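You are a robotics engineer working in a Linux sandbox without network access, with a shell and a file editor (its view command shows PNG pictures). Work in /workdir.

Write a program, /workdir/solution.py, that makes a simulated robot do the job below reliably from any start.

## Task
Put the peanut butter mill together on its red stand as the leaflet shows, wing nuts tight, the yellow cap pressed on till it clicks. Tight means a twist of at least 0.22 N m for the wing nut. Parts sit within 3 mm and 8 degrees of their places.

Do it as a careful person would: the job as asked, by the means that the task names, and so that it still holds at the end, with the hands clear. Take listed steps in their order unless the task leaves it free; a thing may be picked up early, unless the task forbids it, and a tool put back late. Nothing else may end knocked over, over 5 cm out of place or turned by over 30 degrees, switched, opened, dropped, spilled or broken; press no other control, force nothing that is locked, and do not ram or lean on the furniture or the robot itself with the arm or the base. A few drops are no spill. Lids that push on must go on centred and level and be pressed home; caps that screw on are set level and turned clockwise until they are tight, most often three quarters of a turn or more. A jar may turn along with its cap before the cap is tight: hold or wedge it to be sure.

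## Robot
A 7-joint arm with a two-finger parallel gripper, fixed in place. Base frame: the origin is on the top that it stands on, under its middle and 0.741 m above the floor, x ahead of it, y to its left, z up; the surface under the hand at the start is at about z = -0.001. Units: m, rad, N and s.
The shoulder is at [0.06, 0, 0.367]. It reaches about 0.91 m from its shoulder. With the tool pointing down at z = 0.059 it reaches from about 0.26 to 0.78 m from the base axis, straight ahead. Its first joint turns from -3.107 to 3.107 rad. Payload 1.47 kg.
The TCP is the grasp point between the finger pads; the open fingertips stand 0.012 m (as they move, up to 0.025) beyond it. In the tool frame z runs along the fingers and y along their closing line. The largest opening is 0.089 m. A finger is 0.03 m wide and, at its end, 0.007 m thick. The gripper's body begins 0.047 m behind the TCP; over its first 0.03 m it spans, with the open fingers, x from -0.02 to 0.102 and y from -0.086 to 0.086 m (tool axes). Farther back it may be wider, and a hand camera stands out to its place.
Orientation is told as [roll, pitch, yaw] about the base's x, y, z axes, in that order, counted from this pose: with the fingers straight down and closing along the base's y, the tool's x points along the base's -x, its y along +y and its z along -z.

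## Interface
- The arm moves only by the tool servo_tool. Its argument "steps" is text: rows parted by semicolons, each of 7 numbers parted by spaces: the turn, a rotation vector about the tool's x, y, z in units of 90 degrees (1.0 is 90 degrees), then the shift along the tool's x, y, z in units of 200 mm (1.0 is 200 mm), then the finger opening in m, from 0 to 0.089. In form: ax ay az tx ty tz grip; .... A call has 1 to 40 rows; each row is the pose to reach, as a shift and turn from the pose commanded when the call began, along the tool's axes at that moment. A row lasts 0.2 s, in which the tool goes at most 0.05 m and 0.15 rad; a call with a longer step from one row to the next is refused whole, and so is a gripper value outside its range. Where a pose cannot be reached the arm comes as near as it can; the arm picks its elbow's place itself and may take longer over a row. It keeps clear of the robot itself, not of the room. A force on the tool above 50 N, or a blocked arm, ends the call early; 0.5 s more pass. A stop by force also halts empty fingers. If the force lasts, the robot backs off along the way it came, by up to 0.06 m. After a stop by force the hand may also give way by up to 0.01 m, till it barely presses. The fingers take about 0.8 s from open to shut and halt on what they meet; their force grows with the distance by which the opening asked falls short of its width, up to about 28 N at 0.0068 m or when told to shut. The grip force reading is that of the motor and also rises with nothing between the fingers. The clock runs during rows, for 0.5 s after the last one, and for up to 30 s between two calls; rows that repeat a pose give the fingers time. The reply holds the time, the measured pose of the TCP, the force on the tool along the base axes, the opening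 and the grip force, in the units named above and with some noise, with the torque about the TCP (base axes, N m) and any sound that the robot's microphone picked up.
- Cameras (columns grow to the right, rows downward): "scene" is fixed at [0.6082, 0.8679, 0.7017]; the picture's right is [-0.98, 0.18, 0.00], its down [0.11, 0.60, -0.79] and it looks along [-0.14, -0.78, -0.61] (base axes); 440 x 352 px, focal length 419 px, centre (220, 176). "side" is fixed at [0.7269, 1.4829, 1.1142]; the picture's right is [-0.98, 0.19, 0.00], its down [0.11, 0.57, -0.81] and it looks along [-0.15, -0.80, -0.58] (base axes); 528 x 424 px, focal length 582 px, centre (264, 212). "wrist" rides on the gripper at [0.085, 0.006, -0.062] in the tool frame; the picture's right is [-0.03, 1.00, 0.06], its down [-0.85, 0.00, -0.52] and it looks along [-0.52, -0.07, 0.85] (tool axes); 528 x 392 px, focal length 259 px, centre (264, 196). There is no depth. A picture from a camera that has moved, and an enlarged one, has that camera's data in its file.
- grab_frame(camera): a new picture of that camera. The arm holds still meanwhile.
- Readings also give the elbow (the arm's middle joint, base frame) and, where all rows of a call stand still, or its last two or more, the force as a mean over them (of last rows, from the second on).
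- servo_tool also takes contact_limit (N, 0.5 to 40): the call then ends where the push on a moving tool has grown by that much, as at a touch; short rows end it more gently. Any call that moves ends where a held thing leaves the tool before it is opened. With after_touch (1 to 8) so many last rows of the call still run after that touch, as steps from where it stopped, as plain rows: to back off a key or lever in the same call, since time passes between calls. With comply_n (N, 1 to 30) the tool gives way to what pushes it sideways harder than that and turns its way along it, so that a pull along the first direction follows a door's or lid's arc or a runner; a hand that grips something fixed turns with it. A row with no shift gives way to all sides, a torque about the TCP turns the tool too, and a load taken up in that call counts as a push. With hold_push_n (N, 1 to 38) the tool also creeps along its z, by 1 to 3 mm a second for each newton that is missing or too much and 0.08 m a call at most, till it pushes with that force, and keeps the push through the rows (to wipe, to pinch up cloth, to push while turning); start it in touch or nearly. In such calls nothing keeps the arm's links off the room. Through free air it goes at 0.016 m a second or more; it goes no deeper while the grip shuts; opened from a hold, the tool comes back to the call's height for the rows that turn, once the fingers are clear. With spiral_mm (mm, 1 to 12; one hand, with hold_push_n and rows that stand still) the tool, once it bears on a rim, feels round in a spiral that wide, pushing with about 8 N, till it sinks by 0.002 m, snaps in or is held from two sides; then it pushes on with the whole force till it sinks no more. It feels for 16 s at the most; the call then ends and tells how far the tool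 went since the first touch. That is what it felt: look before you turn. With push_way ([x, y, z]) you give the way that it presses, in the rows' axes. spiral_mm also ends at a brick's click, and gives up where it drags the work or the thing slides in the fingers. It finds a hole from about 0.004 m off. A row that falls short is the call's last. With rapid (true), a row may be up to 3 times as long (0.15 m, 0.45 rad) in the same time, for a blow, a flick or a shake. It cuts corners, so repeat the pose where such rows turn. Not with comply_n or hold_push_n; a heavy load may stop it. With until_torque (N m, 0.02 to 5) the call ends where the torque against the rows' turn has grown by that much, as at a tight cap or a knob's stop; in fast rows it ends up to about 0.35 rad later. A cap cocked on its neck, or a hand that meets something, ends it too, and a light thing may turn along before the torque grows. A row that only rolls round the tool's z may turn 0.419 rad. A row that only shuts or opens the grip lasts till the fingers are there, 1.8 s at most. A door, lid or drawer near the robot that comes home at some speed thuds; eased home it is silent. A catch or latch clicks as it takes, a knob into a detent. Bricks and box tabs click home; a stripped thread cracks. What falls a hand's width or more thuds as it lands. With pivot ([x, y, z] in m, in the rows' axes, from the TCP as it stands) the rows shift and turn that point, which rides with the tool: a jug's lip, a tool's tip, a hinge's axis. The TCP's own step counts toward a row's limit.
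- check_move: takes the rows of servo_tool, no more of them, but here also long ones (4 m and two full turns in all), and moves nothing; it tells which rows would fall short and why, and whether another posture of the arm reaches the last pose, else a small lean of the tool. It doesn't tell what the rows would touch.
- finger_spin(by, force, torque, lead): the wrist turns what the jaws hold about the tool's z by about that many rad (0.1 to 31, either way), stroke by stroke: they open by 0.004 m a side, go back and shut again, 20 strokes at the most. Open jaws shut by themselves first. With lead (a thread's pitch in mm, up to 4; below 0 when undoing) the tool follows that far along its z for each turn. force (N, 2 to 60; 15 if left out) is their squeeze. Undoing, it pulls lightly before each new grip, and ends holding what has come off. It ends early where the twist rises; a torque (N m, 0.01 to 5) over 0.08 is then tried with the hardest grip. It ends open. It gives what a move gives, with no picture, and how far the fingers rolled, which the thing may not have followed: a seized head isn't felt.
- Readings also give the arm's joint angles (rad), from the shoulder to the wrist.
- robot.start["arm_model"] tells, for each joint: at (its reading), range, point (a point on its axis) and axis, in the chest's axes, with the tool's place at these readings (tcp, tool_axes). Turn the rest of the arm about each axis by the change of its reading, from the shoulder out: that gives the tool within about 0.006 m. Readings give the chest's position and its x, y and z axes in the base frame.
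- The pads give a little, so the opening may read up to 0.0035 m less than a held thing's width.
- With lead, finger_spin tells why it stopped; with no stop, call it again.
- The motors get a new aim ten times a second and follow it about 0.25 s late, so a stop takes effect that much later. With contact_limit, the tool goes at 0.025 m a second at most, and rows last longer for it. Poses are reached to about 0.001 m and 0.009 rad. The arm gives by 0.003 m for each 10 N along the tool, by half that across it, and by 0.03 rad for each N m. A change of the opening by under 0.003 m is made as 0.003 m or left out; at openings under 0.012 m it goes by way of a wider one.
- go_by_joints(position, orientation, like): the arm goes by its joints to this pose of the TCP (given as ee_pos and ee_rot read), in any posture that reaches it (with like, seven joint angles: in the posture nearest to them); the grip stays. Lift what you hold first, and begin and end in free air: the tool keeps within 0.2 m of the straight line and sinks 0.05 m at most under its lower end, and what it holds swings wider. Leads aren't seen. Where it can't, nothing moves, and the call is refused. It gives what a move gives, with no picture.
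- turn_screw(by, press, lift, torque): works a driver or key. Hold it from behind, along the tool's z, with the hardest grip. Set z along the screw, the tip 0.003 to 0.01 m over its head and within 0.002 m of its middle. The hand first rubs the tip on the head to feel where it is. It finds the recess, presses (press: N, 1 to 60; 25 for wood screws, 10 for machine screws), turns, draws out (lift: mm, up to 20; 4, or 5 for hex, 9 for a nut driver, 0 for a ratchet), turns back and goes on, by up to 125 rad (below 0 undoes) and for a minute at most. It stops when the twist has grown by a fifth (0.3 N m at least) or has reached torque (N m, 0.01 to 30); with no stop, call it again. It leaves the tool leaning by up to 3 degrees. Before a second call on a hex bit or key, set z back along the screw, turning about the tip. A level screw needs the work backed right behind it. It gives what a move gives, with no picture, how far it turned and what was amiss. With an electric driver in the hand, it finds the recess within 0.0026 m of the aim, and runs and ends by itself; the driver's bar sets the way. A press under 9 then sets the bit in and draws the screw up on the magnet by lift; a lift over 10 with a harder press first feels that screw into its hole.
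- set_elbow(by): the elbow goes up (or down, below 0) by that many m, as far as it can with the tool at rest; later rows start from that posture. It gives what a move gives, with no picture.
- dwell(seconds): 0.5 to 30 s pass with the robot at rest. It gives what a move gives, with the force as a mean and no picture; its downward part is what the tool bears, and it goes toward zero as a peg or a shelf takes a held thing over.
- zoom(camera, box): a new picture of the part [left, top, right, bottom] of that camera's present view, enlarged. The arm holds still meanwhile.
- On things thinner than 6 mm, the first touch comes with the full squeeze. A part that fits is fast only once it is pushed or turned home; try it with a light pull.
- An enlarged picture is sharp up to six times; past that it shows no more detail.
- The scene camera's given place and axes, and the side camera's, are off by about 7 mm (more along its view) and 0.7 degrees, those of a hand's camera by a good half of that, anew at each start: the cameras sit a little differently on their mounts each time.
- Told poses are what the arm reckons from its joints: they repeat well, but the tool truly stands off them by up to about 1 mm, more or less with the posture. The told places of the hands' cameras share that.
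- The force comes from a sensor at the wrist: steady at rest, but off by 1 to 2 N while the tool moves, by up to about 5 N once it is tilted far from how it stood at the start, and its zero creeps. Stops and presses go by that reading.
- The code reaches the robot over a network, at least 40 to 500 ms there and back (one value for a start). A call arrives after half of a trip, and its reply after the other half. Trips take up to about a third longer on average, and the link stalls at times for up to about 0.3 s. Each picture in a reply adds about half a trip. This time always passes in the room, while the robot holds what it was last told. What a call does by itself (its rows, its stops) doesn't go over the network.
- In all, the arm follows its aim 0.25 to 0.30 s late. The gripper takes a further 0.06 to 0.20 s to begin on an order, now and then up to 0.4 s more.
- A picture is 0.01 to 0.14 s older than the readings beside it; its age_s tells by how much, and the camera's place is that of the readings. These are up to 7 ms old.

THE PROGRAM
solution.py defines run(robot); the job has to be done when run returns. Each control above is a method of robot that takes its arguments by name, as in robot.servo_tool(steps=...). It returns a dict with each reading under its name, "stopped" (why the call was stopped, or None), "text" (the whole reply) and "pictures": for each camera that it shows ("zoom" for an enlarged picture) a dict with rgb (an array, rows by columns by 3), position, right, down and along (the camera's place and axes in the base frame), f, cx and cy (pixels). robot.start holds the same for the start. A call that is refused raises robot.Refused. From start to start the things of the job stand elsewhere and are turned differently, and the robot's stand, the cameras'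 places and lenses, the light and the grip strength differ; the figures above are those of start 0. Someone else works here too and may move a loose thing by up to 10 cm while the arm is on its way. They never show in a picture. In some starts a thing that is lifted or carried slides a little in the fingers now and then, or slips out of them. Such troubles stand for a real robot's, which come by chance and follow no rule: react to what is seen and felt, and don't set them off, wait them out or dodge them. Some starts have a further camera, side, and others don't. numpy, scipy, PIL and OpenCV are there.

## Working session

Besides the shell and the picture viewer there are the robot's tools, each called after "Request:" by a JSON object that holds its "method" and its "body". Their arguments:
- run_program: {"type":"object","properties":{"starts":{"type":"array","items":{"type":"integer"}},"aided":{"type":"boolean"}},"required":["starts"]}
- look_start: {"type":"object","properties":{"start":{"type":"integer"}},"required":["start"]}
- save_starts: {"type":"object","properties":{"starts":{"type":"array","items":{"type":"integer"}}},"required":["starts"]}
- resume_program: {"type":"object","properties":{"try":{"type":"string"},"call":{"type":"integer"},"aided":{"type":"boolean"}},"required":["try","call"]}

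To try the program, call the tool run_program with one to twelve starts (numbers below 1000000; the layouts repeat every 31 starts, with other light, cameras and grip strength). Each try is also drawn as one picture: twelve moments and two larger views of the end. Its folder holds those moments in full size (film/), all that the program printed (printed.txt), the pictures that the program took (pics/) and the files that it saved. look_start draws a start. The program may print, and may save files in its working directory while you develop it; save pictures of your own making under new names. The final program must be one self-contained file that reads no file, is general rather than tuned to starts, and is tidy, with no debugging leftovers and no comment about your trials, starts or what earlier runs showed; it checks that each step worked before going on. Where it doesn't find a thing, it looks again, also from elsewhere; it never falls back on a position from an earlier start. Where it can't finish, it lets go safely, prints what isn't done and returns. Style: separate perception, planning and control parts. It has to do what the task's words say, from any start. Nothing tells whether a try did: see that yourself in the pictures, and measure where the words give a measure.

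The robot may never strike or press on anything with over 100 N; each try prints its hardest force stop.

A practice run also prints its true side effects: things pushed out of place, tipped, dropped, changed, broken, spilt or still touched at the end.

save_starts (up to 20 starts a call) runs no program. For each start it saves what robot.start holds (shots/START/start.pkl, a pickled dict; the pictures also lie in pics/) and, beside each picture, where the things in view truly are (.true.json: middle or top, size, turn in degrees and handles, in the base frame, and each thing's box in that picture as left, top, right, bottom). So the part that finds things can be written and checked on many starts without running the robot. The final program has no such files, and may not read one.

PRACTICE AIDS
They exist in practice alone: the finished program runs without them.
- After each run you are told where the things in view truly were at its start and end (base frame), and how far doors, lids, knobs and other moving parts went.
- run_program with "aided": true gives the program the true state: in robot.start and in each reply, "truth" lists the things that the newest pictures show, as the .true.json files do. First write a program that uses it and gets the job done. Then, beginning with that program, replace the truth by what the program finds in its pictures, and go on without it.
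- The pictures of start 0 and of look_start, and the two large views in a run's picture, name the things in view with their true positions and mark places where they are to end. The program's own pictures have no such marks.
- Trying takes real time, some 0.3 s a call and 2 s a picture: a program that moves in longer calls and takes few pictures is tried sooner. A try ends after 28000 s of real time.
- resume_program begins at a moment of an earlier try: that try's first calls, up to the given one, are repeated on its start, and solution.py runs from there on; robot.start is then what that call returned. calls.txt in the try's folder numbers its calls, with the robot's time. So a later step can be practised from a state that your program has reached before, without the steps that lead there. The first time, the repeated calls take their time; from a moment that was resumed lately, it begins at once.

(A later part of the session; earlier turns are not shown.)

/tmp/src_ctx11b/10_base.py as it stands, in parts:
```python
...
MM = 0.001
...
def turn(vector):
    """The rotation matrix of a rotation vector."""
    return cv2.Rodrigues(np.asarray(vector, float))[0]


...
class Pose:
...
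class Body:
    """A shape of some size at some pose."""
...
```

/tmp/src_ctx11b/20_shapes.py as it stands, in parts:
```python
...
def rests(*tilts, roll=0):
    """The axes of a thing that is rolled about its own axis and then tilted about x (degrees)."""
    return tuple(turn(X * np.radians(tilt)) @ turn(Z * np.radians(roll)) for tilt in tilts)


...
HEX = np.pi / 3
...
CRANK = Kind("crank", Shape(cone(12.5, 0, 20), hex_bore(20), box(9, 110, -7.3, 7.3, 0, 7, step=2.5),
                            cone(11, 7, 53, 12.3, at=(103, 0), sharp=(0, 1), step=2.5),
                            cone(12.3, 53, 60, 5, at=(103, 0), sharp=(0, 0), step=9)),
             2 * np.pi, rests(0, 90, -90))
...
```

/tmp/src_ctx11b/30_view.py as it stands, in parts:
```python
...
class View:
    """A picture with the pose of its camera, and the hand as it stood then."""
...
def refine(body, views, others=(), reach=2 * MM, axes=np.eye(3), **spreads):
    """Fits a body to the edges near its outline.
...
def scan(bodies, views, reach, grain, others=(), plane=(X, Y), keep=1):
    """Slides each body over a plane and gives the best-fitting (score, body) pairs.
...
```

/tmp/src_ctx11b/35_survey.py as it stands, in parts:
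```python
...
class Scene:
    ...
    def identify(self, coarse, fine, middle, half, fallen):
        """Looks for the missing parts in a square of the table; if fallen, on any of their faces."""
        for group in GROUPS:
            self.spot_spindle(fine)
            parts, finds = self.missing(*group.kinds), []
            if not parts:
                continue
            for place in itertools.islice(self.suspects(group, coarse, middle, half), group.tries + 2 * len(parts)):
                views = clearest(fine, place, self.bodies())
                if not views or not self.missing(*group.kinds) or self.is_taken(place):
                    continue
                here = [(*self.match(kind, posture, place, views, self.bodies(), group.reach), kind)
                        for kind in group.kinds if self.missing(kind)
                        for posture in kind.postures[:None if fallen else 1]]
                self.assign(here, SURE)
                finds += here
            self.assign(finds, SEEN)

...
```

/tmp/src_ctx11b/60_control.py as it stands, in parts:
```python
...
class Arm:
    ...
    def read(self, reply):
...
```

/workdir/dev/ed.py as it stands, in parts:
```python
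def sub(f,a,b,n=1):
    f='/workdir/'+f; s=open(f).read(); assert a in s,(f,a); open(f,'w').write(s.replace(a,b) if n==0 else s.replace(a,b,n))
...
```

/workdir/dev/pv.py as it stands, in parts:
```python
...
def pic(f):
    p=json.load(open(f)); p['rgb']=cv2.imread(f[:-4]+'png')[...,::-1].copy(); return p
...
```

View /workdir/runs/048_start450/film.png

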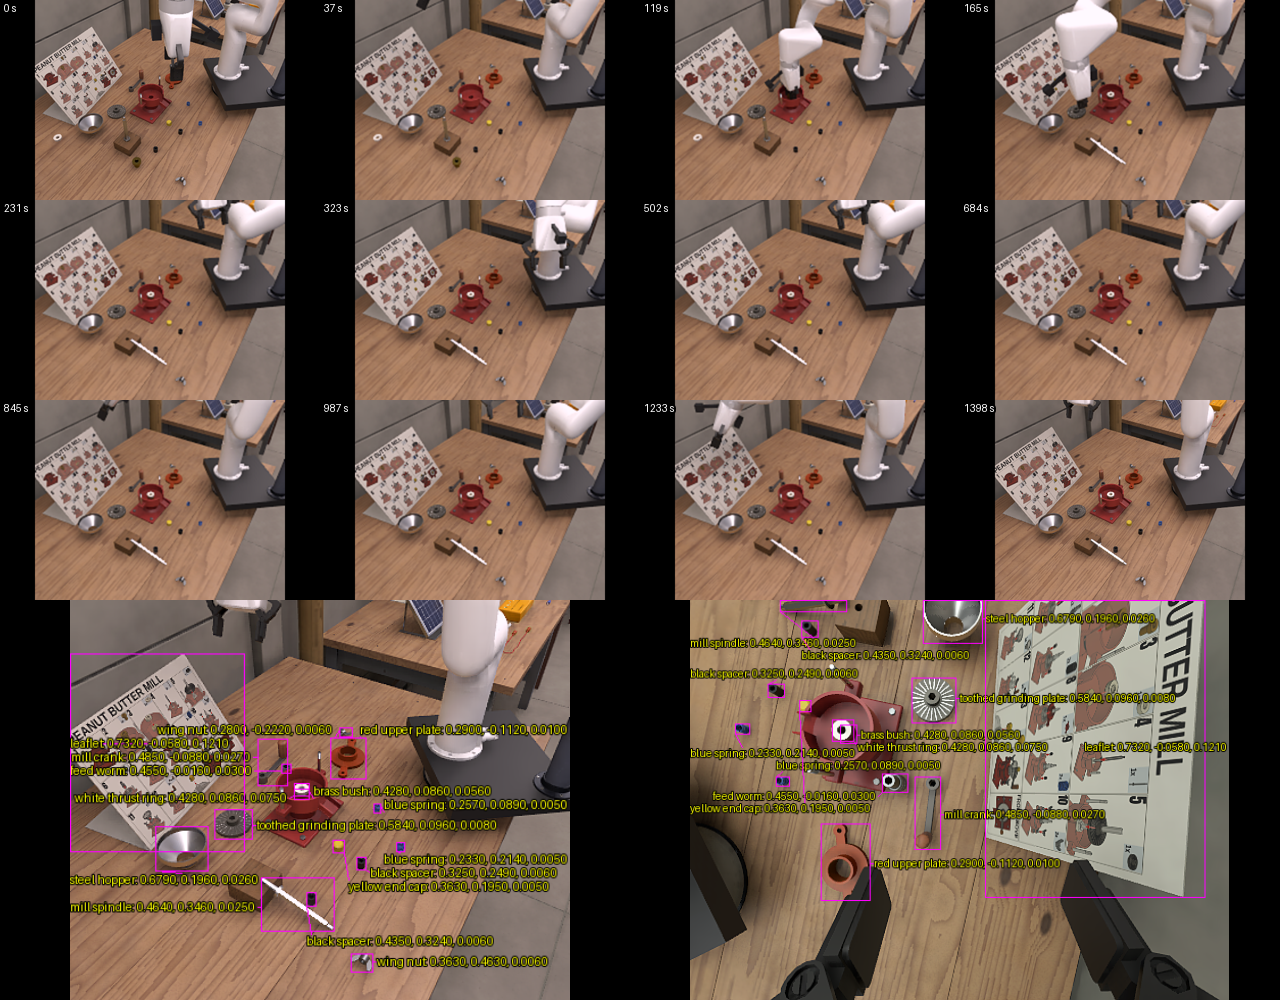

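```bash
cd /workdir && tail -62 runs/048_start449/calls.txt | tr '\n' ';'; echo; ls runs/048_start449/pics/*.png | tail -10; cat dev/mont.py; python - <<'E'
import glob,cv2,numpy as np
fs=sorted(glob.glob('/workdir/runs/048_start449/pics/*.png'))[-8:]
t=[]
for f in fs:
    im=cv2.resize(cv2.imread(f),(480,356)); cv2.putText(im,f.split('/')[-1],(5,20),0,.7,(0,255,255),2); t.append(im)
cv2.imwrite('/tmp/m449.png',np.vstack([np.hstack(t[:4]),np.hstack(t[4:])]))
E
```

```text
472 880.4 s go_by_joints;473 882.0 s servo_tool;474 882.2 s zoom;475 883.8 s zoom;476 885.2 s servo_tool;477 893.9 s servo_tool;478 896.9 s servo_tool;479 898.1 s servo_tool;480 900.2 s servo_tool;481 900.3 s zoom;482 902.4 s servo_tool;483 906.9 s go_by_joints;484 908.1 s go_by_joints;485 908.3 s zoom;486 909.6 s servo_tool;487 911.5 s servo_tool;488 913.0 s servo_tool;489 914.6 s servo_tool;490 915.9 s go_by_joints;491 919.0 s go_by_joints;492 920.5 s servo_tool;493 920.6 s zoom;494 921.4 s zoom;495 922.8 s servo_tool;496 929.7 s servo_tool;497 931.0 s servo_tool;498 932.5 s servo_tool;499 932.6 s zoom;500 934.5 s servo_tool;501 936.5 s go_by_joints;502 937.7 s go_by_joints;503 937.9 s zoom;504 939.1 s servo_tool;505 940.9 s servo_tool;506 942.4 s servo_tool;507 944.3 s servo_tool;508 945.5 s go_by_joints;509 947.7 s go_by_joints;510 949.9 s servo_tool;511 950.1 s zoom;512 950.5 s zoom;513 951.9 s servo_tool;514 954.9 s servo_tool;515 972.8 s servo_tool;516 974.5 s servo_tool;517 975.7 s servo_tool;518 975.9 s zoom;519 977.6 s servo_tool;520 978.8 s go_by_joints;521 980.1 s servo_tool;522 983.2 s servo_tool;523 985.7 s servo_tool;524 988.1 s servo_tool;525 990.6 s servo_tool;526 993.3 s servo_tool;527 995.8 s servo_tool;528 998.6 s servo_tool;529 1001.3 s servo_tool;530 1003.8 s servo_tool;531 1006.0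 s servo_tool;532 1007.5 s servo_tool;533 1009.4 s servo_tool;
runs/048_start449/pics/526_zoom.png
runs/048_start449/pics/533_zoom.png
runs/048_start449/pics/537_zoom.png
runs/048_start449/pics/545_zoom.png
runs/048_start449/pics/546_zoom.png
runs/048_start449/pics/551_zoom.png
runs/048_start449/pics/555_zoom.png
runs/048_start449/pics/564_zoom.png
runs/048_start449/pics/565_zoom.png
runs/048_start449/pics/571_zoom.png
import sys,cv2,numpy as np
def mont(files,out,cols=3,w=None,labels=None):
    ims=[cv2.imread(f) if isinstance(f,str) else f for f in files]
    if w: ims=[cv2.resize(i,(w,int(i.shape[0]*w/i.shape[1])),interpolation=cv2.INTER_AREA if w<i.shape[1] else cv2.INTER_CUBIC) for i in ims]
    H=max(i.shape[0] for i in ims);W=max(i.shape[1] for i in ims)
    rows=(len(ims)+cols-1)//cols
    M=np.zeros((rows*H,cols*W,3),np.uint8)
    for k,i in enumerate(ims):
        M[k//cols*H:k//cols*H+i.shape[0],k%cols*W:k%cols*W+i.shape[1]]=i
        lab=labels[k] if labels else (files[k].split('/')[-1] if isinstance(files[k],str) else str(k))
        cv2.putText(M,str(lab),(k%cols*W+3,k//cols*H+14),0,.5,(0,0,0),3);cv2.putText(M,str(lab),(k%cols*W+3,k//cols*H+14),0,.5,(0,255,255),1)
    cv2.imwrite(out,M)
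if __name__=='__main__':
    mont(sys.argv[4:],sys.argv[1],int(sys.argv[2]),int(sys.argv[3]) or None)
```

View /tmp/m449.png

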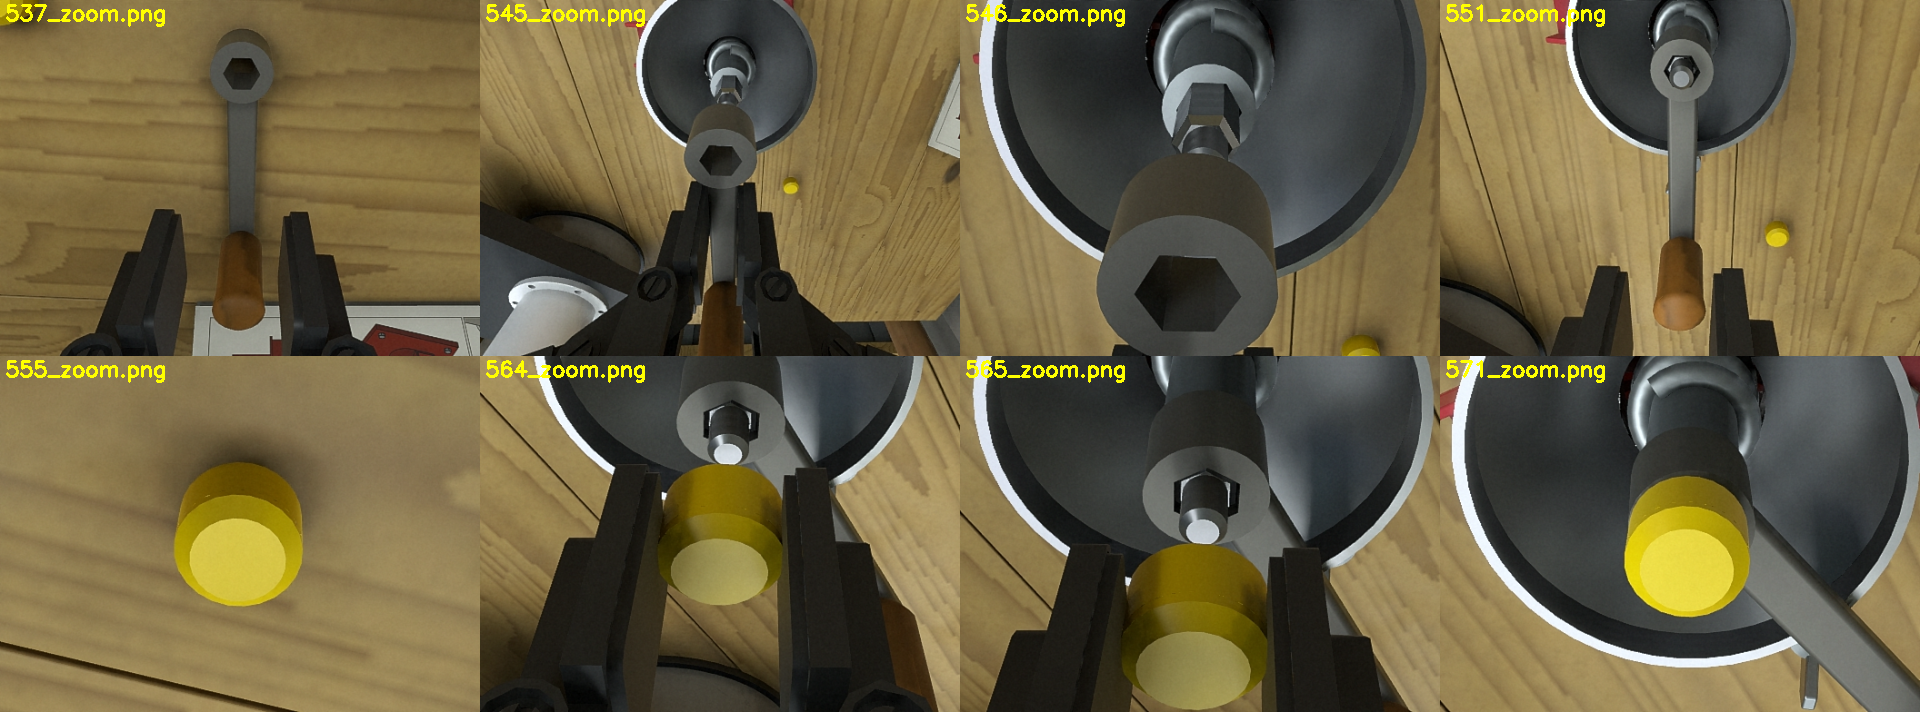

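```bash
cd /workdir && cat src/30_view.py; sed -n '/^class Kind/,$p' src/20_shapes.py | head -90; grep -n "class Body" -A48 src/10_base.py
```

```text
# =============================================================================
# Perception: pictures, and fitting shapes to their edges
# =============================================================================

TONES = np.log(np.arange(256, dtype=np.float32) + 40)


class View:
    """A picture with the pose of its camera, and the hand as it stood then."""

    def __init__(self, picture, correction=Pose(), hand=None):
        axes = np.column_stack([picture[k] for k in ("right", "down", "along")])
        self.told = Pose(np.array(picture["position"], float), turn(turn_vector(axes)))
        self.pose = self.told @ correction
        self.rgb = np.ascontiguousarray(picture["rgb"])
        self.f = float(picture["f"])
        self.centre = np.array([picture["cx"], picture["cy"]]) - 0.5
        self.size = np.array(self.rgb.shape[1::-1])
        self.hand = hand

    def project(self, points):
        local = self.pose.local(points)
        return local[..., :2] / np.maximum(local[..., 2:], 1e-4) * self.f + self.centre

    def rays(self, pixels):
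        flat = (np.asarray(pixels, float) - self.centre) / self.f
        return np.concatenate([flat, np.ones_like(flat[..., :1])], -1) @ self.pose.R.T

    def on_level(self, pixels, z):
        rays = self.rays(pixels)
        return self.pose.p + rays * (z - self.pose.p[2]) / np.minimum(rays[..., 2:], -1e-3)

    def shows(self, pixels, margin=2):
        return ((pixels >= margin) & (pixels <= self.size - 1 - margin)).all(-1)

    def open_pixels(self, bodies=()):
        """A mask of the pixels that the hand and these bodies leave free."""
        mask = np.ones(self.size[::-1], np.uint8)
        for body in (self.hand, *bodies):
            for piece in body.shape.pieces:
                points = body.pose.apply(piece.skin * body.scale)
                points = points[self.pose.local(points)[:, 2] > 0.015]
                if len(points):
                    hull = cv2.convexHull(self.project(points).astype(np.int32))
                    cv2.fillConvexPoly(mask, hull, 0)
                    cv2.polylines(mask, [hull], True, 0, int(5 * MM / self.pixel_size(points.mean(0))) + 2)
        return mask

    def pixel_size(self, point):
        return max(self.pose.local(point)[2], 0.02) / self.f

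    @lru_cache(maxsize=16)
    def smooth(self, sigma):
        """The blurred picture, with its dark tones spread out."""
        return cv2.GaussianBlur(cv2.LUT(self.rgb, TONES), (0, 0), sigma)

    @lru_cache(maxsize=28)
    def grain(self, sigma):
        """Per pixel the doubled angle of its edge, as a vector up to 1 long for a clear edge."""
        gx, gy = (cv2.Sobel(self.smooth(sigma), cv2.CV_32F, *d, scale=0.125) for d in ((1, 0), (0, 1)))
        xx, yy, xy = (cv2.transform(product, np.ones((1, 3))) for product in (gx * gx, gy * gy, gx * gy))
        floor = 5 * float(np.median((xx + yy)[::3, ::3])) + 1e-6
        return cv2.merge([part / (xx + yy + floor) for part in (xx - yy, 2 * xy)]), floor


def sample(image, pixels):
    """The image's values at these pixels."""
    flat = pixels.reshape(-1, 2).astype(np.float32)
    grid = np.resize(flat, (len(flat) // 1024 + 1, 1024, 2))
    values = cv2.remap(image, grid, None, cv2.INTER_LINEAR, borderMode=cv2.BORDER_REPLICATE)
    return values.reshape(-1, *image.shape[2:])[:len(flat)].reshape(pixels.shape[:-1] + image.shape[2:])


@dataclass
class Outline:
    """The edge points of a body that a view shows; share is what others leave of them."""
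    points: np.ndarray
    pixels: np.ndarray
    normals: np.ndarray
    weights: np.ndarray
    share: float

    def doubled(self):
        nx, ny = self.normals.T
        return np.c_[nx * nx - ny * ny, 2 * nx * ny]


def outline(body, view, others=()):
    eye = view.pose.p
    points, tangents = body.edges(eye)
    weights = norm(np.cross(tangents, unit(points - eye)))
    own = ~body.hides(points, eye) & (weights > 0.15)
    points, tangents, weights = points[own], tangents[own], weights[own]
    pixels = view.project(points)
    seen = view.shows(pixels)
    for other in (*others, view.hand):
        if other is not None and seen.any() and other.may_hide(body, eye):
            seen[seen] = ~other.hides(points[seen], eye)
    along = unit(view.project(points + tangents * 0.1 * MM) - pixels)[seen]
    return Outline(points[seen], pixels[seen], along[:, ::-1] * [1, -1], weights[seen],
                   weights[seen].sum() / max(weights.sum(), 1e-9))


def support(body, views, others=(), sigma=1.0):
    """How well the pictures' edges bear out the body (up to 1), and how much of it is in view."""
    total = weight = share = 0.0
    for view in views:
        line = outline(body, view, others)
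        share += line.share / len(views)
        if len(line.points):
            steps = np.array([-1.0, 0.0, 1.0])[:, None, None] * line.normals
            agreement = (sample(view.grain(sigma)[0], line.pixels + steps) * line.doubled()).sum(-1)
            total += agreement.max(0) @ line.weights
            weight += line.weights.sum()
    return total / (weight + 3), share


def best_scored(pairs):
    """The (score, body) pair with the highest score."""
    return max(pairs, key=lambda pair: pair[0])


def colour(body, views, others=()):
    """The body's lightness against its surroundings, and its warmth (red over blue)."""
    found = []
    for view in views:
        points = body.skin
        seen = view.shows(view.project(points))
        for other in (body, view.hand, *others):
            seen &= ~other.hides(points, view.pose.p)
        if seen.sum() > 5:
            around = body.middle + 2 * body.radius * towards(circle(24))
            own, ground = (np.median(sample(view.smooth(0.5), view.project(p)), 0)
                           for p in (0.85 * points[seen] + 0.15 * body.middle, around))
            found.append((own[:2].mean() - ground[:2].mean(), own[0] - own[2]))
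    return np.mean(found, 0) if found else np.zeros(2)


def edge_offsets(view, line, reach):
    """For each outline point: how far off (pixels) the nearest clear edge is, and how clear."""
    sigma = 0.8 if reach < 5 else 1.5
    steps = np.arange(-np.ceil(reach) - 1.5, np.ceil(reach) + 1.75, 0.5)
    across = line.pixels[:, None] + steps[None, :, None] * line.normals[:, None]
    along = (line.normals[:, ::-1] * [1, -1])[:, None]
    tones = sum(sample(view.smooth(sigma), across + k * along) for k in (-1.5, 0, 1.5)) / 3
    slope = norm(tones[:, 2:] - tones[:, :-2])
    before, here, after = slope[:, :-2], slope[:, 1:-1], slope[:, 2:]
    clear = here ** 2 / (here ** 2 + view.grain(sigma)[1])
    merit = np.where((here >= before) & (here >= after),
                     clear * here ** 0.3 * np.exp(-(steps[2:-2] / reach) ** 2), 0)
    pick = np.arange(len(merit)), merit.argmax(1)
    bend = np.maximum(2 * here[pick] - before[pick] - after[pick], 1e-9)
    offsets = steps[2:-2][pick[1]] + np.clip(0.25 * (after[pick] - before[pick]) / bend, -0.5, 0.5)
    return offsets, np.where(merit[pick] > 0, clear[pick], 0)


FREEDOMS = ("x", "y", "z", "roll", "pitch", "yaw", "scale")


def refine(body, views, others=(), reach=2 * MM, axes=np.eye(3), **spreads):
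    """Fits a body to the edges near its outline.

    The keywords name what may change (FREEDOMS, along and about the given axes) and
    by how much it is expected to.
    """
    free = [FREEDOMS.index(name) for name in spreads]
    prior = 1 / np.array(list(spreads.values())) ** 2
    moved = np.zeros(len(free))
    for narrowing in (1, 1, 0.6, 0.4, 0.2, 0, 0):
        matrix, vector, middle = np.diag(prior), -prior * moved, body.middle
        for view in views:
            line = outline(body, view, others)
            if len(line.points) < 5:
                continue
            pixels = np.clip(narrowing * reach / view.pixel_size(middle), 1.5, 25)
            offsets, clear = edge_offsets(view, line, pixels)
            local = view.pose.local(line.points)
            inward = -(line.normals * local[:, :2]).sum(1) / local[:, 2]
            pull = np.c_[line.normals, inward] @ view.pose.R.T * (view.f / local[:, 2:])
            lever = line.points - middle
            rates = np.c_[pull @ axes, np.cross(lever, pull) @ axes, (lever * pull).sum(1)][:, free]
            weights = 0.3 * line.weights * clear / (1 + (offsets / (0.4 * pixels)) ** 2)
            matrix = matrix + rates.T @ (weights[:, None] * rates)
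            vector = vector + rates.T @ (weights * offsets)
        step = np.zeros(7)
        step[free] = np.linalg.solve(matrix, vector)
        moved += step[free]
        pose = body.pose.turned(axes @ step[3:6], middle)
        pose = pose.shifted(axes @ step[:3] + step[6] * (pose.p - middle))
        body = Body(body.shape, pose, body.scale * (1 + step[6]))
    return body


def scan(bodies, views, reach, grain, others=(), plane=(X, Y), keep=1):
    """Slides each body over a plane and gives the best-fitting (score, body) pairs.

    The grain is the coarseness of the search, as a length.
    """
    steps = np.arange(-reach, reach + grain / 4, grain / 2)
    shifts = (steps[:, None, None] * plane[0] + steps[None, :, None] * plane[1]).reshape(-1, 3)
    shifts = shifts[norm(shifts) <= reach]
    middle, layers = bodies[0].middle, []
    for view in views:
        wanted = 0.6 * grain / view.pixel_size(middle)
        sigma = min((1.0, 1.5, 2.2, 3.3, 5.0), key=lambda s: abs(np.log(s / wanted)))
        stride = max(1, int(sigma))
        half = int(1.3 * reach / view.pixel_size(middle) / stride) + 2
        padded = np.pad(view.grain(sigma)[0][::stride, ::stride], ((half,) * 2, (half,) * 2, (0, 0)))
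        layers.append((view, stride, half, padded))
    found = []
    for body in bodies:
        total, weight = np.zeros(len(shifts)), 3.0
        for view, stride, half, padded in layers:
            line = outline(body, view, others)
            if len(line.points) < 5:
                continue
            cells = np.round(line.pixels / stride).astype(int)
            cells = np.minimum(cells, (view.size - 1) // stride)
            (u0, v0), (u1, v1) = cells.min(0), cells.max(0) + 1
            pattern = np.zeros((v1 - v0, u1 - u0, 2), np.float32)
            np.add.at(pattern, (cells[:, 1] - v0, cells[:, 0] - u0),
                      line.doubled() * line.weights[:, None])
            scores = cv2.matchTemplate(padded[v0:v1 + 2 * half, u0:u1 + 2 * half], pattern,
                                       cv2.TM_CCORR)
            anchor = line.points.mean(0)
            total += sample(scores, (view.project(anchor + shifts) - view.project(anchor)) / stride + half)
            weight += line.weights.sum()
        best = total.argmax()
        found.append((total[best] / weight, body.at(body.pose.shifted(shifts[best]))))
    return sorted(found, key=lambda pair: -pair[0])[:keep]


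class Kind:
    """A kind of loose thing.

    It looks the same after a turn by period about its axis (0 if round). It may rest
    in any of the postures, the usual one first. Its lightness and warmth, as colour()
    gives them, lie within the given bounds. If it has side looks, it looks like one of those
    shapes while it lies on its side.
    """
    name: str
    shape: Shape
    period: float
    postures: tuple
    count: int = 1
    lightness: tuple = (-9, 9)
    warmth: tuple = (-9, 9)
    side_looks: tuple = ()

    def resting(self, place, rotation, scale):
        """This thing with its middle over a place on a level surface."""
        body = Body(self.shape, Pose(R=rotation), scale)
        return body.at(body.pose.shifted(place - body.ground))


STAND = stand_shape()
LEAFLET = Shape(prism([(-95, 0), (96, 0), (53, 265.5)], -210, 210, SIDEWAYS, step=8))
WALL = Shape(box(-1000, 1000, 110, 130, 0, 1000, step=30))
CAMERA_POST = np.array([-90, 165, 0]) * MM
ROBOT_BASE = Shape(box(-138, 137, -130, 218, 64, 100, step=6), cone(120, -10, 64, step=30),
                   cone(66, 100, 112, at=(60, 0), step=30), cone(55, 112, 300, at=(60, 0), step=30))

HEX = np.pi / 3
BUSH = Kind("brass bush", Shape(cone(10, 0, 21.7), cone(16, 21.7, 30.7), *bore(6.2, 30.7)),
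            0, rests(0, 74.5, 180), warmth=(0.3, 9))
RING = Kind("white ring", Shape(cone(16, 0, 8), *bore(6.55, 8)), 0, rests(0, 90),
            lightness=(-0.2, 9), warmth=(-9, 0.35))
SPINDLE = Kind("spindle", Shape(cone(5.9, 0, 36), cone(11.7, 36, 41), hexagon(12, 41, 144.2, step=2.5),
                                cone(4.5, 144.2, 158.8, sharp=(0, 1)), cone(4.5, 158.8, 160.4, 2.9, sharp=(0, 1))),
               HEX, rests(93))
BLOCK = Kind("spindle block", Shape(box(-37.5, 37.5, -37.5, 37.5, 0, 41, step=3)), np.pi / 2, rests(0))
PLATE = Kind("toothed plate", Shape(cone(42, 0, 8.7), cone(14, 8.7, 21.2), hex_bore(21.2)), HEX, rests(0, 180))
WORM = Kind("feed worm", Shape(cone(10.5, 0, 66, sharp=(0, 1)), cone(16, 4, 38, sharp=(0, 0), step=40),
                               hex_bore(66)), HEX, rests(0, 93), side_looks=tuple(map(worm_shape, circle(10))))
SPACER = Kind("black spacer", Shape(cone(9, 0, 17.9), *bore(4.5, 17.9)), 0, rests(0, 90), 2,
              lightness=(-9, -0.3), warmth=(-0.05, 9))
UPPER = Kind("upper plate", upper_shape(), np.pi, rests(0, 180))
SPRING = Kind("blue spring", Shape(cone(6.7, 0, 1.6, 7.85, sharp=(0, 0), step=9), cone(7.85, 1.6, 14.7, sharp=(1, 0)),
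                                   cone(7.85, 14.7, 15.7, 7.3, sharp=(0, 1)), cone(5.55, -1, 15.7, hole=True)),
              0, rests(0, 90), 2, warmth=(-9, -0.1))
NUT = Kind("wing nut", nut_shape(), np.pi, rests(90, 0, 121) + rests(90, roll=19) + rests(90, roll=-19), 2,
           warmth=(-0.1, 0.6))
HOPPER = Kind("hopper", Shape(cone(21.3, 0, 11), cone(26.5, 11, 14.1), cone(21.3, 14, 16, sharp=(0, 0)),
                              cone(21.3, 16, 47, 50, sharp=(0, 0)), cone(50, 47, 59),
                              cone(18.3, -1, 17, hole=True, sharp=(0, 0)), cone(18.3, 16.3, 47.5, 47.5, hole=True),
                              cone(47.5, 47.5, 59, hole=True, sharp=(0, 1))), 0, rests(0, 58.6, 180))
CRANK = Kind("crank", Shape(cone(12.5, 0, 20), hex_bore(20), box(9, 110, -7.3, 7.3, 0, 7, step=2.5),
                            cone(11, 7, 53, 12.3, at=(103, 0), sharp=(0, 1), step=2.5),
                            cone(12.3, 53, 60, 5, at=(103, 0), sharp=(0, 0), step=9)),
             2 * np.pi, rests(0, 90, -90))
CAP = Kind("yellow cap", Shape(cone(11.45, 0, 13), cone(11.45, 13, 16, 8.5, sharp=(0, 1)),
                               cone(5, 0, 12.5, hole=True)),
           0, rests(0, 90, 180), lightness=(-0.2, 9), warmth=(0.3, 9))
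KINDS = (UPPER, HOPPER, PLATE, BLOCK, SPINDLE, CRANK, WORM, BUSH, RING, NUT, CAP, SPACER, SPRING)


296:class Body:
297-    """A shape of some size at some pose."""
298-    shape: Shape
299-    pose: Pose
300-    scale: float = 1.0
301-
302-    def at(self, pose):
303-        return replace(self, pose=pose)
304-
305-    def point(self, *mm):
306-        return self.pose.apply(np.array(mm) * MM * self.scale)
307-
308-    @cached_property
309-    def middle(self):
310-        return self.pose.apply(self.shape.middle * self.scale)
311-
312-    @property
313-    def radius(self):
314-        return self.shape.radius * self.scale
315-
316-    @cached_property
317-    def skin(self):
318-        return self.pose.apply(self.shape.skin * self.scale)
319-
320-    @property
321-    def ground(self):
322-        """The place under its middle, as low as its lowest point."""
323-        return np.r_[self.middle[:2], self.skin[:, 2].min()]
324-
325-    def overlaps(self, other):
326-        if norm(self.middle - other.middle) > self.radius + other.radius:
327-            return False
328-        return any((b.shape.depth(b.pose.local(a.skin[::3]) / b.scale) > 2 * MM).sum() > 3
329-                   for a, b in ((self, other), (other, self))) or norm(self.middle - other.middle) < 8 * MM
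330-
331-    def edges(self, eye):
332-        points, tangents = self.shape.edges(self.pose.local(eye) / self.scale)
333-        return self.pose.apply(points * self.scale), tangents @ self.pose.R.T
334-
335-    def may_hide(self, other, eye):
336-        sight, away = other.middle - eye, self.middle - eye
337-        return norm(away - np.clip(away @ sight / (sight @ sight), 0, 1) * sight) < self.radius + other.radius
338-
339-    def hides(self, points, eye):
340-        near = passing(self, unit(points - eye), eye)
341-        hidden = np.zeros(len(points), bool)
342-        if near.any():
343-            hidden[near] = self.shape.hides(self.pose.local(points[near]) / self.scale,
344-                                            self.pose.local(eye) / self.scale)
```

```bash
cd /workdir && cat runs/048_start449/pics/571_zoom.json; echo; cat dev/pv.py | head -30; for f in runs/0[34]*_start*/out.txt; do awk '/===== 14/{c=1} c&&/^gap/{printf "%s ",$2; exit}' $f; done; echo; for f in runs/0[34]*_start*/out.txt; do awk -v f=$f '/===== 14/{c=1} c&&/spiral/{print f; exit}' $f; done
```

```text
{"position": [0.553, 0.0782, 0.3634], "right": [0.2941, -0.9556, 0.0172], "down": [-0.7955, -0.2348, 0.5586], "along": [-0.5298, -0.1779, -0.8293], "f": 1140.6, "cx": 332.3, "cy": 343.6, "age_s": 0.111}
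exec(open('/workdir/dev/off.py').read())
import json
def pics(d):
    out=[]
    for f in sorted(glob.glob(d+'/pics/*.json'),key=lambda f:int(os.path.basename(f).split('_')[0])):
        n=os.path.basename(f)[:-5]
        if 'scene' in n or 'side' in n or 'true' in n: continue
        out.append((n,f))
    return out
def pic(f):
    p=json.load(open(f)); p['rgb']=cv2.imread(f[:-4]+'png')[...,::-1].copy(); return p
def groups_of(d,limit=None):
    P=pics(d); groups=[]
    c=pickle.load(open(sorted(glob.glob('/workdir/runs/035_*/ck_0.pkl'))[0],'rb')); told_mount=Pose(*c['mount'])
    for n,f in P[1:limit]:
        v=View(pic(f)); v.hand=Body(finger_shape(89),v.told@told_mount.inverse()); v.name=n
        if 'wrist' in n: groups.append([v])
        else: groups[-1].append(v)
    return groups,View(pic(P[0][1]))
class E: pass
def survey_of(d,limit=None):
    groups,v0=groups_of(d,limit)
    pan=[];i=0
    while len(groups[i])==1: pan.append(groups[i][0]); i+=1
    ring=[]
    while i<len(groups) and len(groups[i])>=6 and len(ring)<6: ring.append(groups[i][:6]); i+=1
    stand=find_stand(pan,v0.pose.p)
    wides=[g[0] for g in ring]; quarters=[v for g in ring for v in g[1:5]]; close=[g[5] for g in ring]
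    sc=Scout(None,E()); stand=sc.fit_stand(stand,pan+wides,close,quarters)
    for g in groups[i:]:
-0.2 0.0 5.0 0.1 0.1 1.7 -0.4 0.4 -0.0 -0.2 0.2 0.1 0.1 -0.6 0.2 0.2 0.5 0.0 -0.0 0.1 0.1 -0.1 -0.0 -0.1 -0.4 0.5 0.2 -0.1 7.8 0.2 -0.0 -0.2 -0.1 -0.5 0.3 5.0 0.0 -0.5 0.1 0.3 0.3 
runs/030_start69/out.txt
runs/037_start102/out.txt
runs/037_start112/out.txt
runs/041_start151/out.txt
```

```bash
cd /workdir && cat > dev/t58.py <<'E'
exec(open('/workdir/dev/pv.py').read().split('def groups_of')[0])
for n in (551,564,571):
    v=View(pic(f'runs/048_start449/pics/{n}_zoom.json')); s=0.968
    g=[Body(CRANK.shape,Pose(np.array([.467,.059,-.0053+.1752*s]),turn(Z*np.radians(y))@turn(Y*.035)),s) for y in np.arange(-145,-112,1.)]
    print(n,[(round(a,2),round(np.degrees(b.pose.yaw))) for a,b in scan(g,[v],8*MM,1*MM,keep=3)])
E
python dev/t58.py; for r in 030_start69 037_start102 037_start112 041_start151; do echo $r; awk '/===== 13/{c=1} /===== 14/{d=1} (c&&/^seated/)||(d&&/^gap|spiral|^host|^inhand/)' runs/$r/out.txt | cut -c1-330; done; sed -n '/^SURE/,/^class Scene/p' src/35_survey.py | head -90
```

```text
551 [(np.float64(0.74), -137), (np.float64(0.72), -136), (np.float64(0.6), -135)]
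564 [(np.float64(0.52), -136), (np.float64(0.52), -137), (np.float64(0.45), -138)]
571 [(np.float64(0.4), -116), (np.float64(0.39), -117), (np.float64(0.39), -115)]
030_start69
seated True [-0.7 -0.2  0. ] [-0.1 -2.  -0.3] [0.8  0.93] d[-2.2 -0.2 -1.8] yaw 176.0 tilt 3
inhand True [ 0.3 -1.   0. ] [-0.   0.  -0.8] [0.84 0.87] d[ 0.4 -1.4  0.9] yaw 84.0 tilt 24
inhand True [ 0.2 -0.9  0. ] [ 0. -0.  0.] [0.85 0.9 ] d[ 0.8 -0.8  0.8] yaw 163.0 tilt 0
host [0.4 0.1 0. ] [0.62 0.21]
gap 5.0 [ 0.1 -0.5] d[ 1.5 -0.5  1.6] yaw 163.0 tilt 0
  [540] servo t934 {'hold_push_n': 5, 'spiral_mm': 4, 'push_way': [-0.002000287735119455, 2.8911023895935903e-07, 0.9999979994224455]} [ 373.6 -225.5  215.4] F [0.2 0.3 1.6] M [ 0.02  0.18 -0.02] w 22.0 23.5 the tool went since the first touch: [-0.0001, 0.0008, -0.0058] | stopped in row 2: it sank and bears again, or is held fr
seated True [-0.1 -0.6  0. ] [ 0.  0. -0.] [0.94 1.  ] d[ 0.  -0.3  0.6] yaw 162.0 tilt 0
037_start102
seated True [-2. -3.  0.] [ 1.4 -1.4  0.7] [0.76 0.91] d[-2.  -4.4 -2.3] yaw -134.0 tilt 2
inhand True [0.4 0.1 0. ] [0.  0.  0.1] [0.78 1.  ] d[-0.2 -0.1 -0.3] yaw -25.0 tilt 0
host [2.1 3.5 0. ] [0.74 0.21]
gap 0.2 [0.8 0.2] d[ 0.7  0.2 -0.1] yaw -25.0 tilt 0
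seated False [0. 0. 0.] [0. 0. 0.] [0.16 1.  ] d[-1.7 -4.   0.1] yaw -25.0 tilt 2
inhand True [0.8 0.3 0. ] [ 0.  0. -0.] [0.81 1.  ] d[ 1.4  0.2 -0.2] yaw -25.0 tilt 2
host [0. 0. 0.] [0.1  0.24]
gap 8.5 [1.1 0.4] d[ 1.3  0.3 -0.4] yaw -25.0 tilt 2
  [627] servo t1062 {'hold_push_n': 5, 'spiral_mm': 4, 'push_way': [0.0019999986666669337, 0.0, 0.9999980000006667]} [422.1  14.1 227.3] F [0.  0.5 4. ] M [-0.05  0.03 -0.02] w 22.8 22.7 the tool went since the first touch: [-0.0001, -0.001, -0.0001]
inhand True [-0.1  0.4  0. ] [-0.   0.   0.1] [0.82 1.  ] d[ 0.8  0.2 -0.3] yaw -25.0 tilt 2
gap 8.3 [0.4 0.7] d[ 1.   1.  -0.2] yaw -24.0 tilt 1
gap 8.3 [-0.3 -0.1] d[ 0.7  0.8 -0.2] yaw -20.0 tilt 1
gap 8.2 [-0.   0.3] d[ 1.4  0.4 -0.1] yaw -20.0 tilt 1
gap 8.4 [0.8 0.2] d[ 0.6  0.5 -0.3] yaw -20.0 tilt 1
gap -0.1 [-0.2  0.2] d[1.6 0.5 0.2] yaw -20.0 tilt 1
seated True [-0.9 -1.6  0. ] [ 0.  0. -0.] [0.95 1.  ] d[-0.7 -1.   0.1] yaw -12.0 tilt 1
037_start112
seated True [ 3.5 -0.6  0. ] [-0.   2.   0.2] [0.69 0.9 ] d[ 4.8 -1.5 -1.6] yaw 1.0 tilt 2
inhand True [ 0.2 -0.2  0. ] [-0.  0.  0.] [0.82 1.  ] d[ 0.9 -0.3  0.6] yaw 82.0 tilt 0
host [0. 0. 0.] [0.14 0.23]
gap 7.8 [0.5 0.1] d[ 0.7 -0.3  0.1] yaw 82.0 tilt 0
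  [584] servo t1201 {'hold_push_n': 5, 'spiral_mm': 4, 'push_way': [-0.0020010728079416624, 1.890747314814758e-10, 0.9999979978518043]} [535.3 -50.3 214.2] F [-0.3 -0.6  0.7] M [0.11 0.02 0.  ] w 21.1 27.8 the tool went since the first touch: [0.0036, -0.0002, -0.0078] | stopped in row 2: it sank and bears again, or is held from
seated True [4.2 0.3 0. ] [0. 0. 0.] [0.89 1.  ] d[ 4.3 -1.  -0.1] yaw 82.0 tilt 2
041_start151
seated True [-0.1 -0.   0. ] [ 1.3 -1.5 -0.4] [0.78 0.93] d[-0.1 -0.3 -1.4] yaw -141.0 tilt 4
inhand True [ 0.6 -0.3  0. ] [0. 0. 0.] [0.82 0.88] d[ 1.7 -0.1  1.1] yaw 143.0 tilt 0
host [0.2 0.  0. ] [0.65 0.22]
gap 5.0 [0.4 0. ] d[ 2.  -0.2  1.1] yaw 143.0 tilt 0
  [458] servo t820 {'hold_push_n': 5, 'spiral_mm': 4, 'push_way': [-2.20309171695536e-06, -0.0019999980599648445, 0.9999979999994534]} [475.3  44.8 210.8] F [-0.5 -0.6  1.3] M [ 0.05  0.06 -0.01] w 21.1 20.6 the tool went since the first touch: [-0.0005, 0.0002, -0.0053] | stopped in row 2: it sank and bears again, or is held fr
seated True [-0.1  0.   0. ] [0. 0. 0.] [0.92 1.  ] d[ 0.7 -0.2  1.1] yaw 143.0 tilt 0
```

```bash
cd /workdir && cat src/37_inhand.py; sed -n '150,245p' src/35_survey.py
```

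```text
# =============================================================================
# Perception: the part in the hand, and its place on the mill
# =============================================================================

def level_axes(tool):
    """Towards the camera's side, along the closing line, and up."""
    across = unit(tool.R[:, 1] * [1, 1, 0])
    return np.column_stack([np.cross(across, Z), across, Z])


def locate_drooping(body, view, others, axes, pads):
    """The support and the body of a part that is held by its rim, so that it may tip either way."""
    down = np.cross(Z, unit(body.middle - pads))
    guesses = [body.at(body.pose.turned(down * droop + axes[:, 1] * swing, pads))
               for droop in (-0.03, 0, 0.03, 0.06, 0.09) for swing in np.linspace(-0.15, 0.15, 11)]
    fits = [guess for _, guess in scan(guesses, [view], 8 * MM, 1 * MM, others, axes.T[::2], keep=5)]
    for _ in range(2):
        fits = [refine(fit, [view], others, 1.5 * MM, axes, x=3 * MM, y=3 * MM, z=3 * MM, roll=0.1, pitch=0.1)
                for fit in fits]
    return best_scored((support(fit, [view], others)[0], fit) for fit in fits)


def locate_held(body, view, others):
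    """Where the picture shows a held part that should be as the body is, or None.

    The part may have stayed as it was, slid or spun between the pads, or swung about the closing line.
    """
    axes, pads = level_axes(view.hand.pose), view.hand.pose.apply(0.02 * Z)

    def settle(guess, pitch):
        for _ in range(3):
            guess = refine(guess, [view], others, 1 * MM, axes, x=5 * MM, y=1 * MM, z=5 * MM, pitch=pitch, yaw=0.1)
        return support(guess, [view], others)[0], guess

    def best_of(angles, axis, pivot, pitch):
        guesses = [body.at(body.pose.turned(axis * angle, pivot)) for angle in angles]
        guesses = [guess for _, guess in scan(guesses, [view], 0.012, 0.8 * MM, others, axes.T[::2], keep=2)]
        return best_scored(settle(guess, pitch) for guess in (fit, *guesses))

    fit = refine(body, [view], others, 1.5 * MM, axes, x=1 * MM, y=1 * MM, yaw=0.1)
    score = support(fit, [view], others)[0]
    spins = np.linspace(-0.16, 0.16, 17) if body.radius > 0.06 else [0]
    slid_score, slid = best_of(spins, body.pose.R[:, 2], body.pose.p, 0.001)
    if slid_score > score + 0.03 or slid_score > score and abs(slid.middle[2] - fit.middle[2]) > 2 * MM:
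        score, fit = slid_score, slid
    swings = np.linspace(-0.3, 0.3, 13) if score > 0.5 else np.linspace(-0.9, 0.9, 31)
    swung_score, swung = best_of(swings, axes[:, 1], pads, 0.1)
    if swung_score > score + 0.06 and body.pose.apart(swung.pose)[1] * body.radius > 1.5 * MM:
        score, fit = swung_score, swung
    if abs((body.pose.p - pads) @ axes[:, 1]) > 0.035 and body.pose.tilt < 0.5:
        score, fit = best_scored([(score, fit), locate_drooping(body, view, others, axes, pads)])
    return fit if score > 0.4 else None


def locate_host(host, view, others):
    """By how much the picture shows the stand or the spindle to be off its known place."""
    guesses = host, scan([host], [view], 3.5 * MM, 0.6 * MM, others)[0][1]
    fits = [refine(guess, [view], others, 1.2 * MM, x=1 * MM, y=1 * MM) for guess in guesses]
    scores = [support(fit, [view], others)[0] - 20 * norm(fit.pose.p - host.pose.p) for fit in fits]
    return (fits[np.argmax(scores)].pose.p - host.pose.p) * (max(scores) > 0.45)


        colours = middle_value(layers)[tuple(distance_transform_edt(~self.seen, return_indices=True)[1])]
        wood = (colours - cv2.blur(colours, (21, 21)))[self.seen][::3]
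        for _ in range(6):
            spread = wood.T @ wood / (len(wood) + 1) + 0.01 ** 2 * np.eye(3) + 0.04 ** 2
            whiten = np.linalg.cholesky(np.linalg.inv(spread))
            wood = wood[norm(wood @ whiten) < 3]
        self.colours = np.uint8(np.clip(128 + 4 * colours @ whiten, 0, 255))

    def spots(self, radius):
        """Places where a patch of about that radius stands out, the clearest first."""
        cells = radius / self.chart.cell
        around = cv2.medianBlur(self.colours, int(2 * cells) * 2 + 1)
        contrast = np.minimum(norm(np.float32(self.colours) - around) / 4, 6) * self.seen
        return self.chart.peaks(cv2.GaussianBlur(contrast, (0, 0), 0.3 * cells), 1.1 * radius, 1.6)


def clearest(views, place, others, count=4):
    """The views that show a place from nearest, one for each camera position."""
    ring = place + 0.01 * Z + 0.015 * towards(circle(6))
    chosen = []
    for view in sorted(views, key=lambda v: (round(norm(v.pose.p - place), 2), norm(v.project(place) - v.size / 2))):
        if len(chosen) < count and all(norm(view.pose.p - v.pose.p) > 0.02 for v in chosen):
            seen = view.shows(view.project(ring), 10)
            for body in (view.hand, *others):
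                seen = seen & ~body.hides(ring, view.pose.p) if seen.any() else seen
            if seen.sum() >= 4:
                chosen.append(view)
    return chosen


def likeness(kind, body, views, others):
    """How much the pictures look like that kind of thing in the body's place (up to 1)."""
    score, share = support(body, views, others)
    seen = colour(body, views, others)
    off = np.abs(seen - np.clip(seen, *np.transpose([kind.lightness, kind.warmth]))).sum()
    return score * min(1.0, share / 0.35) - min(0.4, 2 * off)


def best_fit(kind, guesses, views, others, reach, grain):
    """The likeness and the body of the best guess, once slid over the table and refined."""
    is_lying = abs(guesses[0].pose.tilt - np.pi / 2) < 0.1
    rolling = {"pitch": 0.1} if is_lying and kind.period and not kind.side_looks else {}
    fits = [refine(guess, views, others, 1.5 * grain, turn(Z * guess.pose.yaw), x=0.01, y=0.01, yaw=0.3, **rolling)
            for _, guess in scan(guesses, views, reach, grain, others, keep=2)]
    return best_scored((likeness(kind, fit, views, others), fit) for fit in fits)


SEEN, SURE = 0.5, 0.72
SMALL = 0.025


@dataclass(frozen=True)
class Group:
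    """Kinds that show on the table as a patch of about that radius, within reach of their middles."""
    kinds: tuple
    patch: float
    reach: float
    tries: int


GROUPS = (Group((UPPER, HOPPER, PLATE, BLOCK), 0.045, 0.04, 6),
          Group((CRANK, SPINDLE), 0.022, 0.075, 12),
          Group((WORM, BUSH, RING, NUT, CAP, SPACER, SPRING), 0.013, 0.018, 14))


@dataclass(eq=False)
class Part:
    """A loose thing; its body is None while its place is not known."""
    kind: Kind
    body: Body = None
    fitted: bool = False
    misses: int = 0
    lost_at: list = field(default_factory=list)
    doubted_at: list = field(default_factory=list)


class Scene:
    """What is known of the table and of the things on it."""

    def __init__(self, stand, leaflet, views):
        self.stand, self.scale, self.table_z = stand, stand.scale, stand.pose.p[2]
        self.fixed = [stand, leaflet, Body(ROBOT_BASE, Pose())]
        self.wall = Body(WALL, leaflet.pose)
        self.corners = find_table_edge(views, stand, self.fixed)
        self.parts = [Part(kind) for kind in KINDS for _ in range(kind.count)]

    def bodies(self, *but):
        return self.fixed + [part.body for part in self.parts if part.body and part not in but]

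    def of_kind(self, kind):
        return [part for part in self.parts if part.kind is kind]

    def missing(self, *kinds):
        return [part for part in self.parts if part.kind in kinds and not part.body]

    def match(self, kind, posture, place, views, others, reach):
```

```bash
cd /workdir && grep -n "def rests" -A5 src/20_shapes.py && python - <<'E'
exec(open('dev/ed.py').read())
sub('src/20_shapes.py','''    shapes while it lies on its side.
''','''    shapes while it lies on its side. With one end propped up on something, it lies near one of the slants.
''')
sub('src/20_shapes.py','''    side_looks: tuple = ()
''','''    side_looks: tuple = ()
    slants: tuple = ()
''')
sub('src/20_shapes.py','''               HEX, rests(93))''','''               HEX, rests(93), slants=rests(50, 58, 66, 74, 82, 100, 107, 114, 122, 130))''')
f='src/35_survey.py'
sub(f,'''    rolling = {"pitch": 0.1} if is_lying and kind.period and not kind.side_looks else {}
    fits = [refine(guess, views, others, 1.5 * grain, turn(Z * guess.pose.yaw), x=0.01, y=0.01, yaw=0.3, **rolling)
''','''    spreads = dict(x=0.01, y=0.01, yaw=0.3)
    if is_lying and kind.period and not kind.side_looks:
        spreads.update(pitch=0.1)
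    elif kind.slants and guesses[0].pose.tilt > 0.5 and len(views) > 1:
        spreads.update(z=0.01, roll=0.1)
    fits = [refine(guess, views, others, 1.5 * grain, turn(Z * guess.pose.yaw), **spreads)
''')
sub(f,'''for posture in kind.postures[:None if fallen else 1]]''','''for posture in (kind.postures + kind.slants)[:None if fallen else 1]]''')
E
ls runs/048_start450/pics/*.png | sed 's/.*\///; s/.png//' | sort -n | sed -n '44,120p' | tr '\n' ' '; tail -n +30 dev/pv.py; for d in runs/*_start*; do k=${d##*start}; if [ $((k % 31)) = 16 ]; then echo $d $(ls $d | grep -c ck_); fi; done; sed -n '78,100p' runs/048_start450/calls.txt | tr '\n' ';'
```

```text
54:def rests(*tilts, roll=0):
55-    """The axes of a thing that is rolled about its own axis and then tilted about x (degrees)."""
56-    return tuple(turn(X * np.radians(tilt)) @ turn(Z * np.radians(roll)) for tilt in tilts)
57-
58-
59-@dataclass(frozen=True, eq=False)
059_zoom 071_zoom 082_zoom 083_zoom 089_zoom 093_zoom 102_zoom 103_zoom 109_zoom 113_zoom 121_wrist 122_zoom 123_zoom 124_zoom 125_zoom 128_wrist 129_zoom 130_zoom 131_zoom 132_zoom 134_wrist 135_zoom 136_zoom 137_zoom 138_zoom 141_zoom 142_zoom 143_zoom 145_zoom 146_zoom 147_zoom 149_zoom 150_zoom 152_zoom 154_wrist 155_zoom 156_zoom 157_zoom 159_zoom 161_wrist 162_zoom 163_zoom 164_zoom 165_zoom 167_wrist 168_zoom 169_zoom 170_zoom 171_zoom 174_wrist 175_zoom 176_zoom 177_zoom 178_zoom 180_wrist 181_zoom 182_zoom 183_zoom 184_zoom 186_wrist 187_zoom 188_zoom 189_zoom 190_zoom 193_wrist 194_zoom 195_zoom 196_zoom 197_zoom 199_zoom 200_zoom 201_zoom 203_zoom 204_zoom 205_zoom 208_zoom 209_zoom     for g in groups[i:]:
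        for v in g: v.pose=v.told@sc.eye.correction
    scene=Scene(stand,find_leaflet(pan+wides,stand),wides)
    return scene,pan,wides,quarters,groups[i:]
runs/032_start78 16
runs/038_start202 0
runs/048_start450 0
78 128.7 s zoom;79 130.2 s servo_tool;80 132.3 s servo_tool;81 134.0 s servo_tool;82 136.1 s servo_tool;83 139.3 s go_by_joints;84 141.2 s servo_tool;85 141.5 s zoom;86 142.3 s zoom;87 144.2 s servo_tool;88 146.8 s servo_tool;89 148.3 s servo_tool;90 149.9 s servo_tool;91 150.3 s zoom;92 152.4 s servo_tool;93 155.4 s go_by_joints;94 155.8 s zoom;95 157.3 s servo_tool;96 160.8 s servo_tool;97 162.5 s servo_tool;98 165.3 s servo_tool;99 167.4 s servo_tool;100 170.3 s go_by_joints;
```

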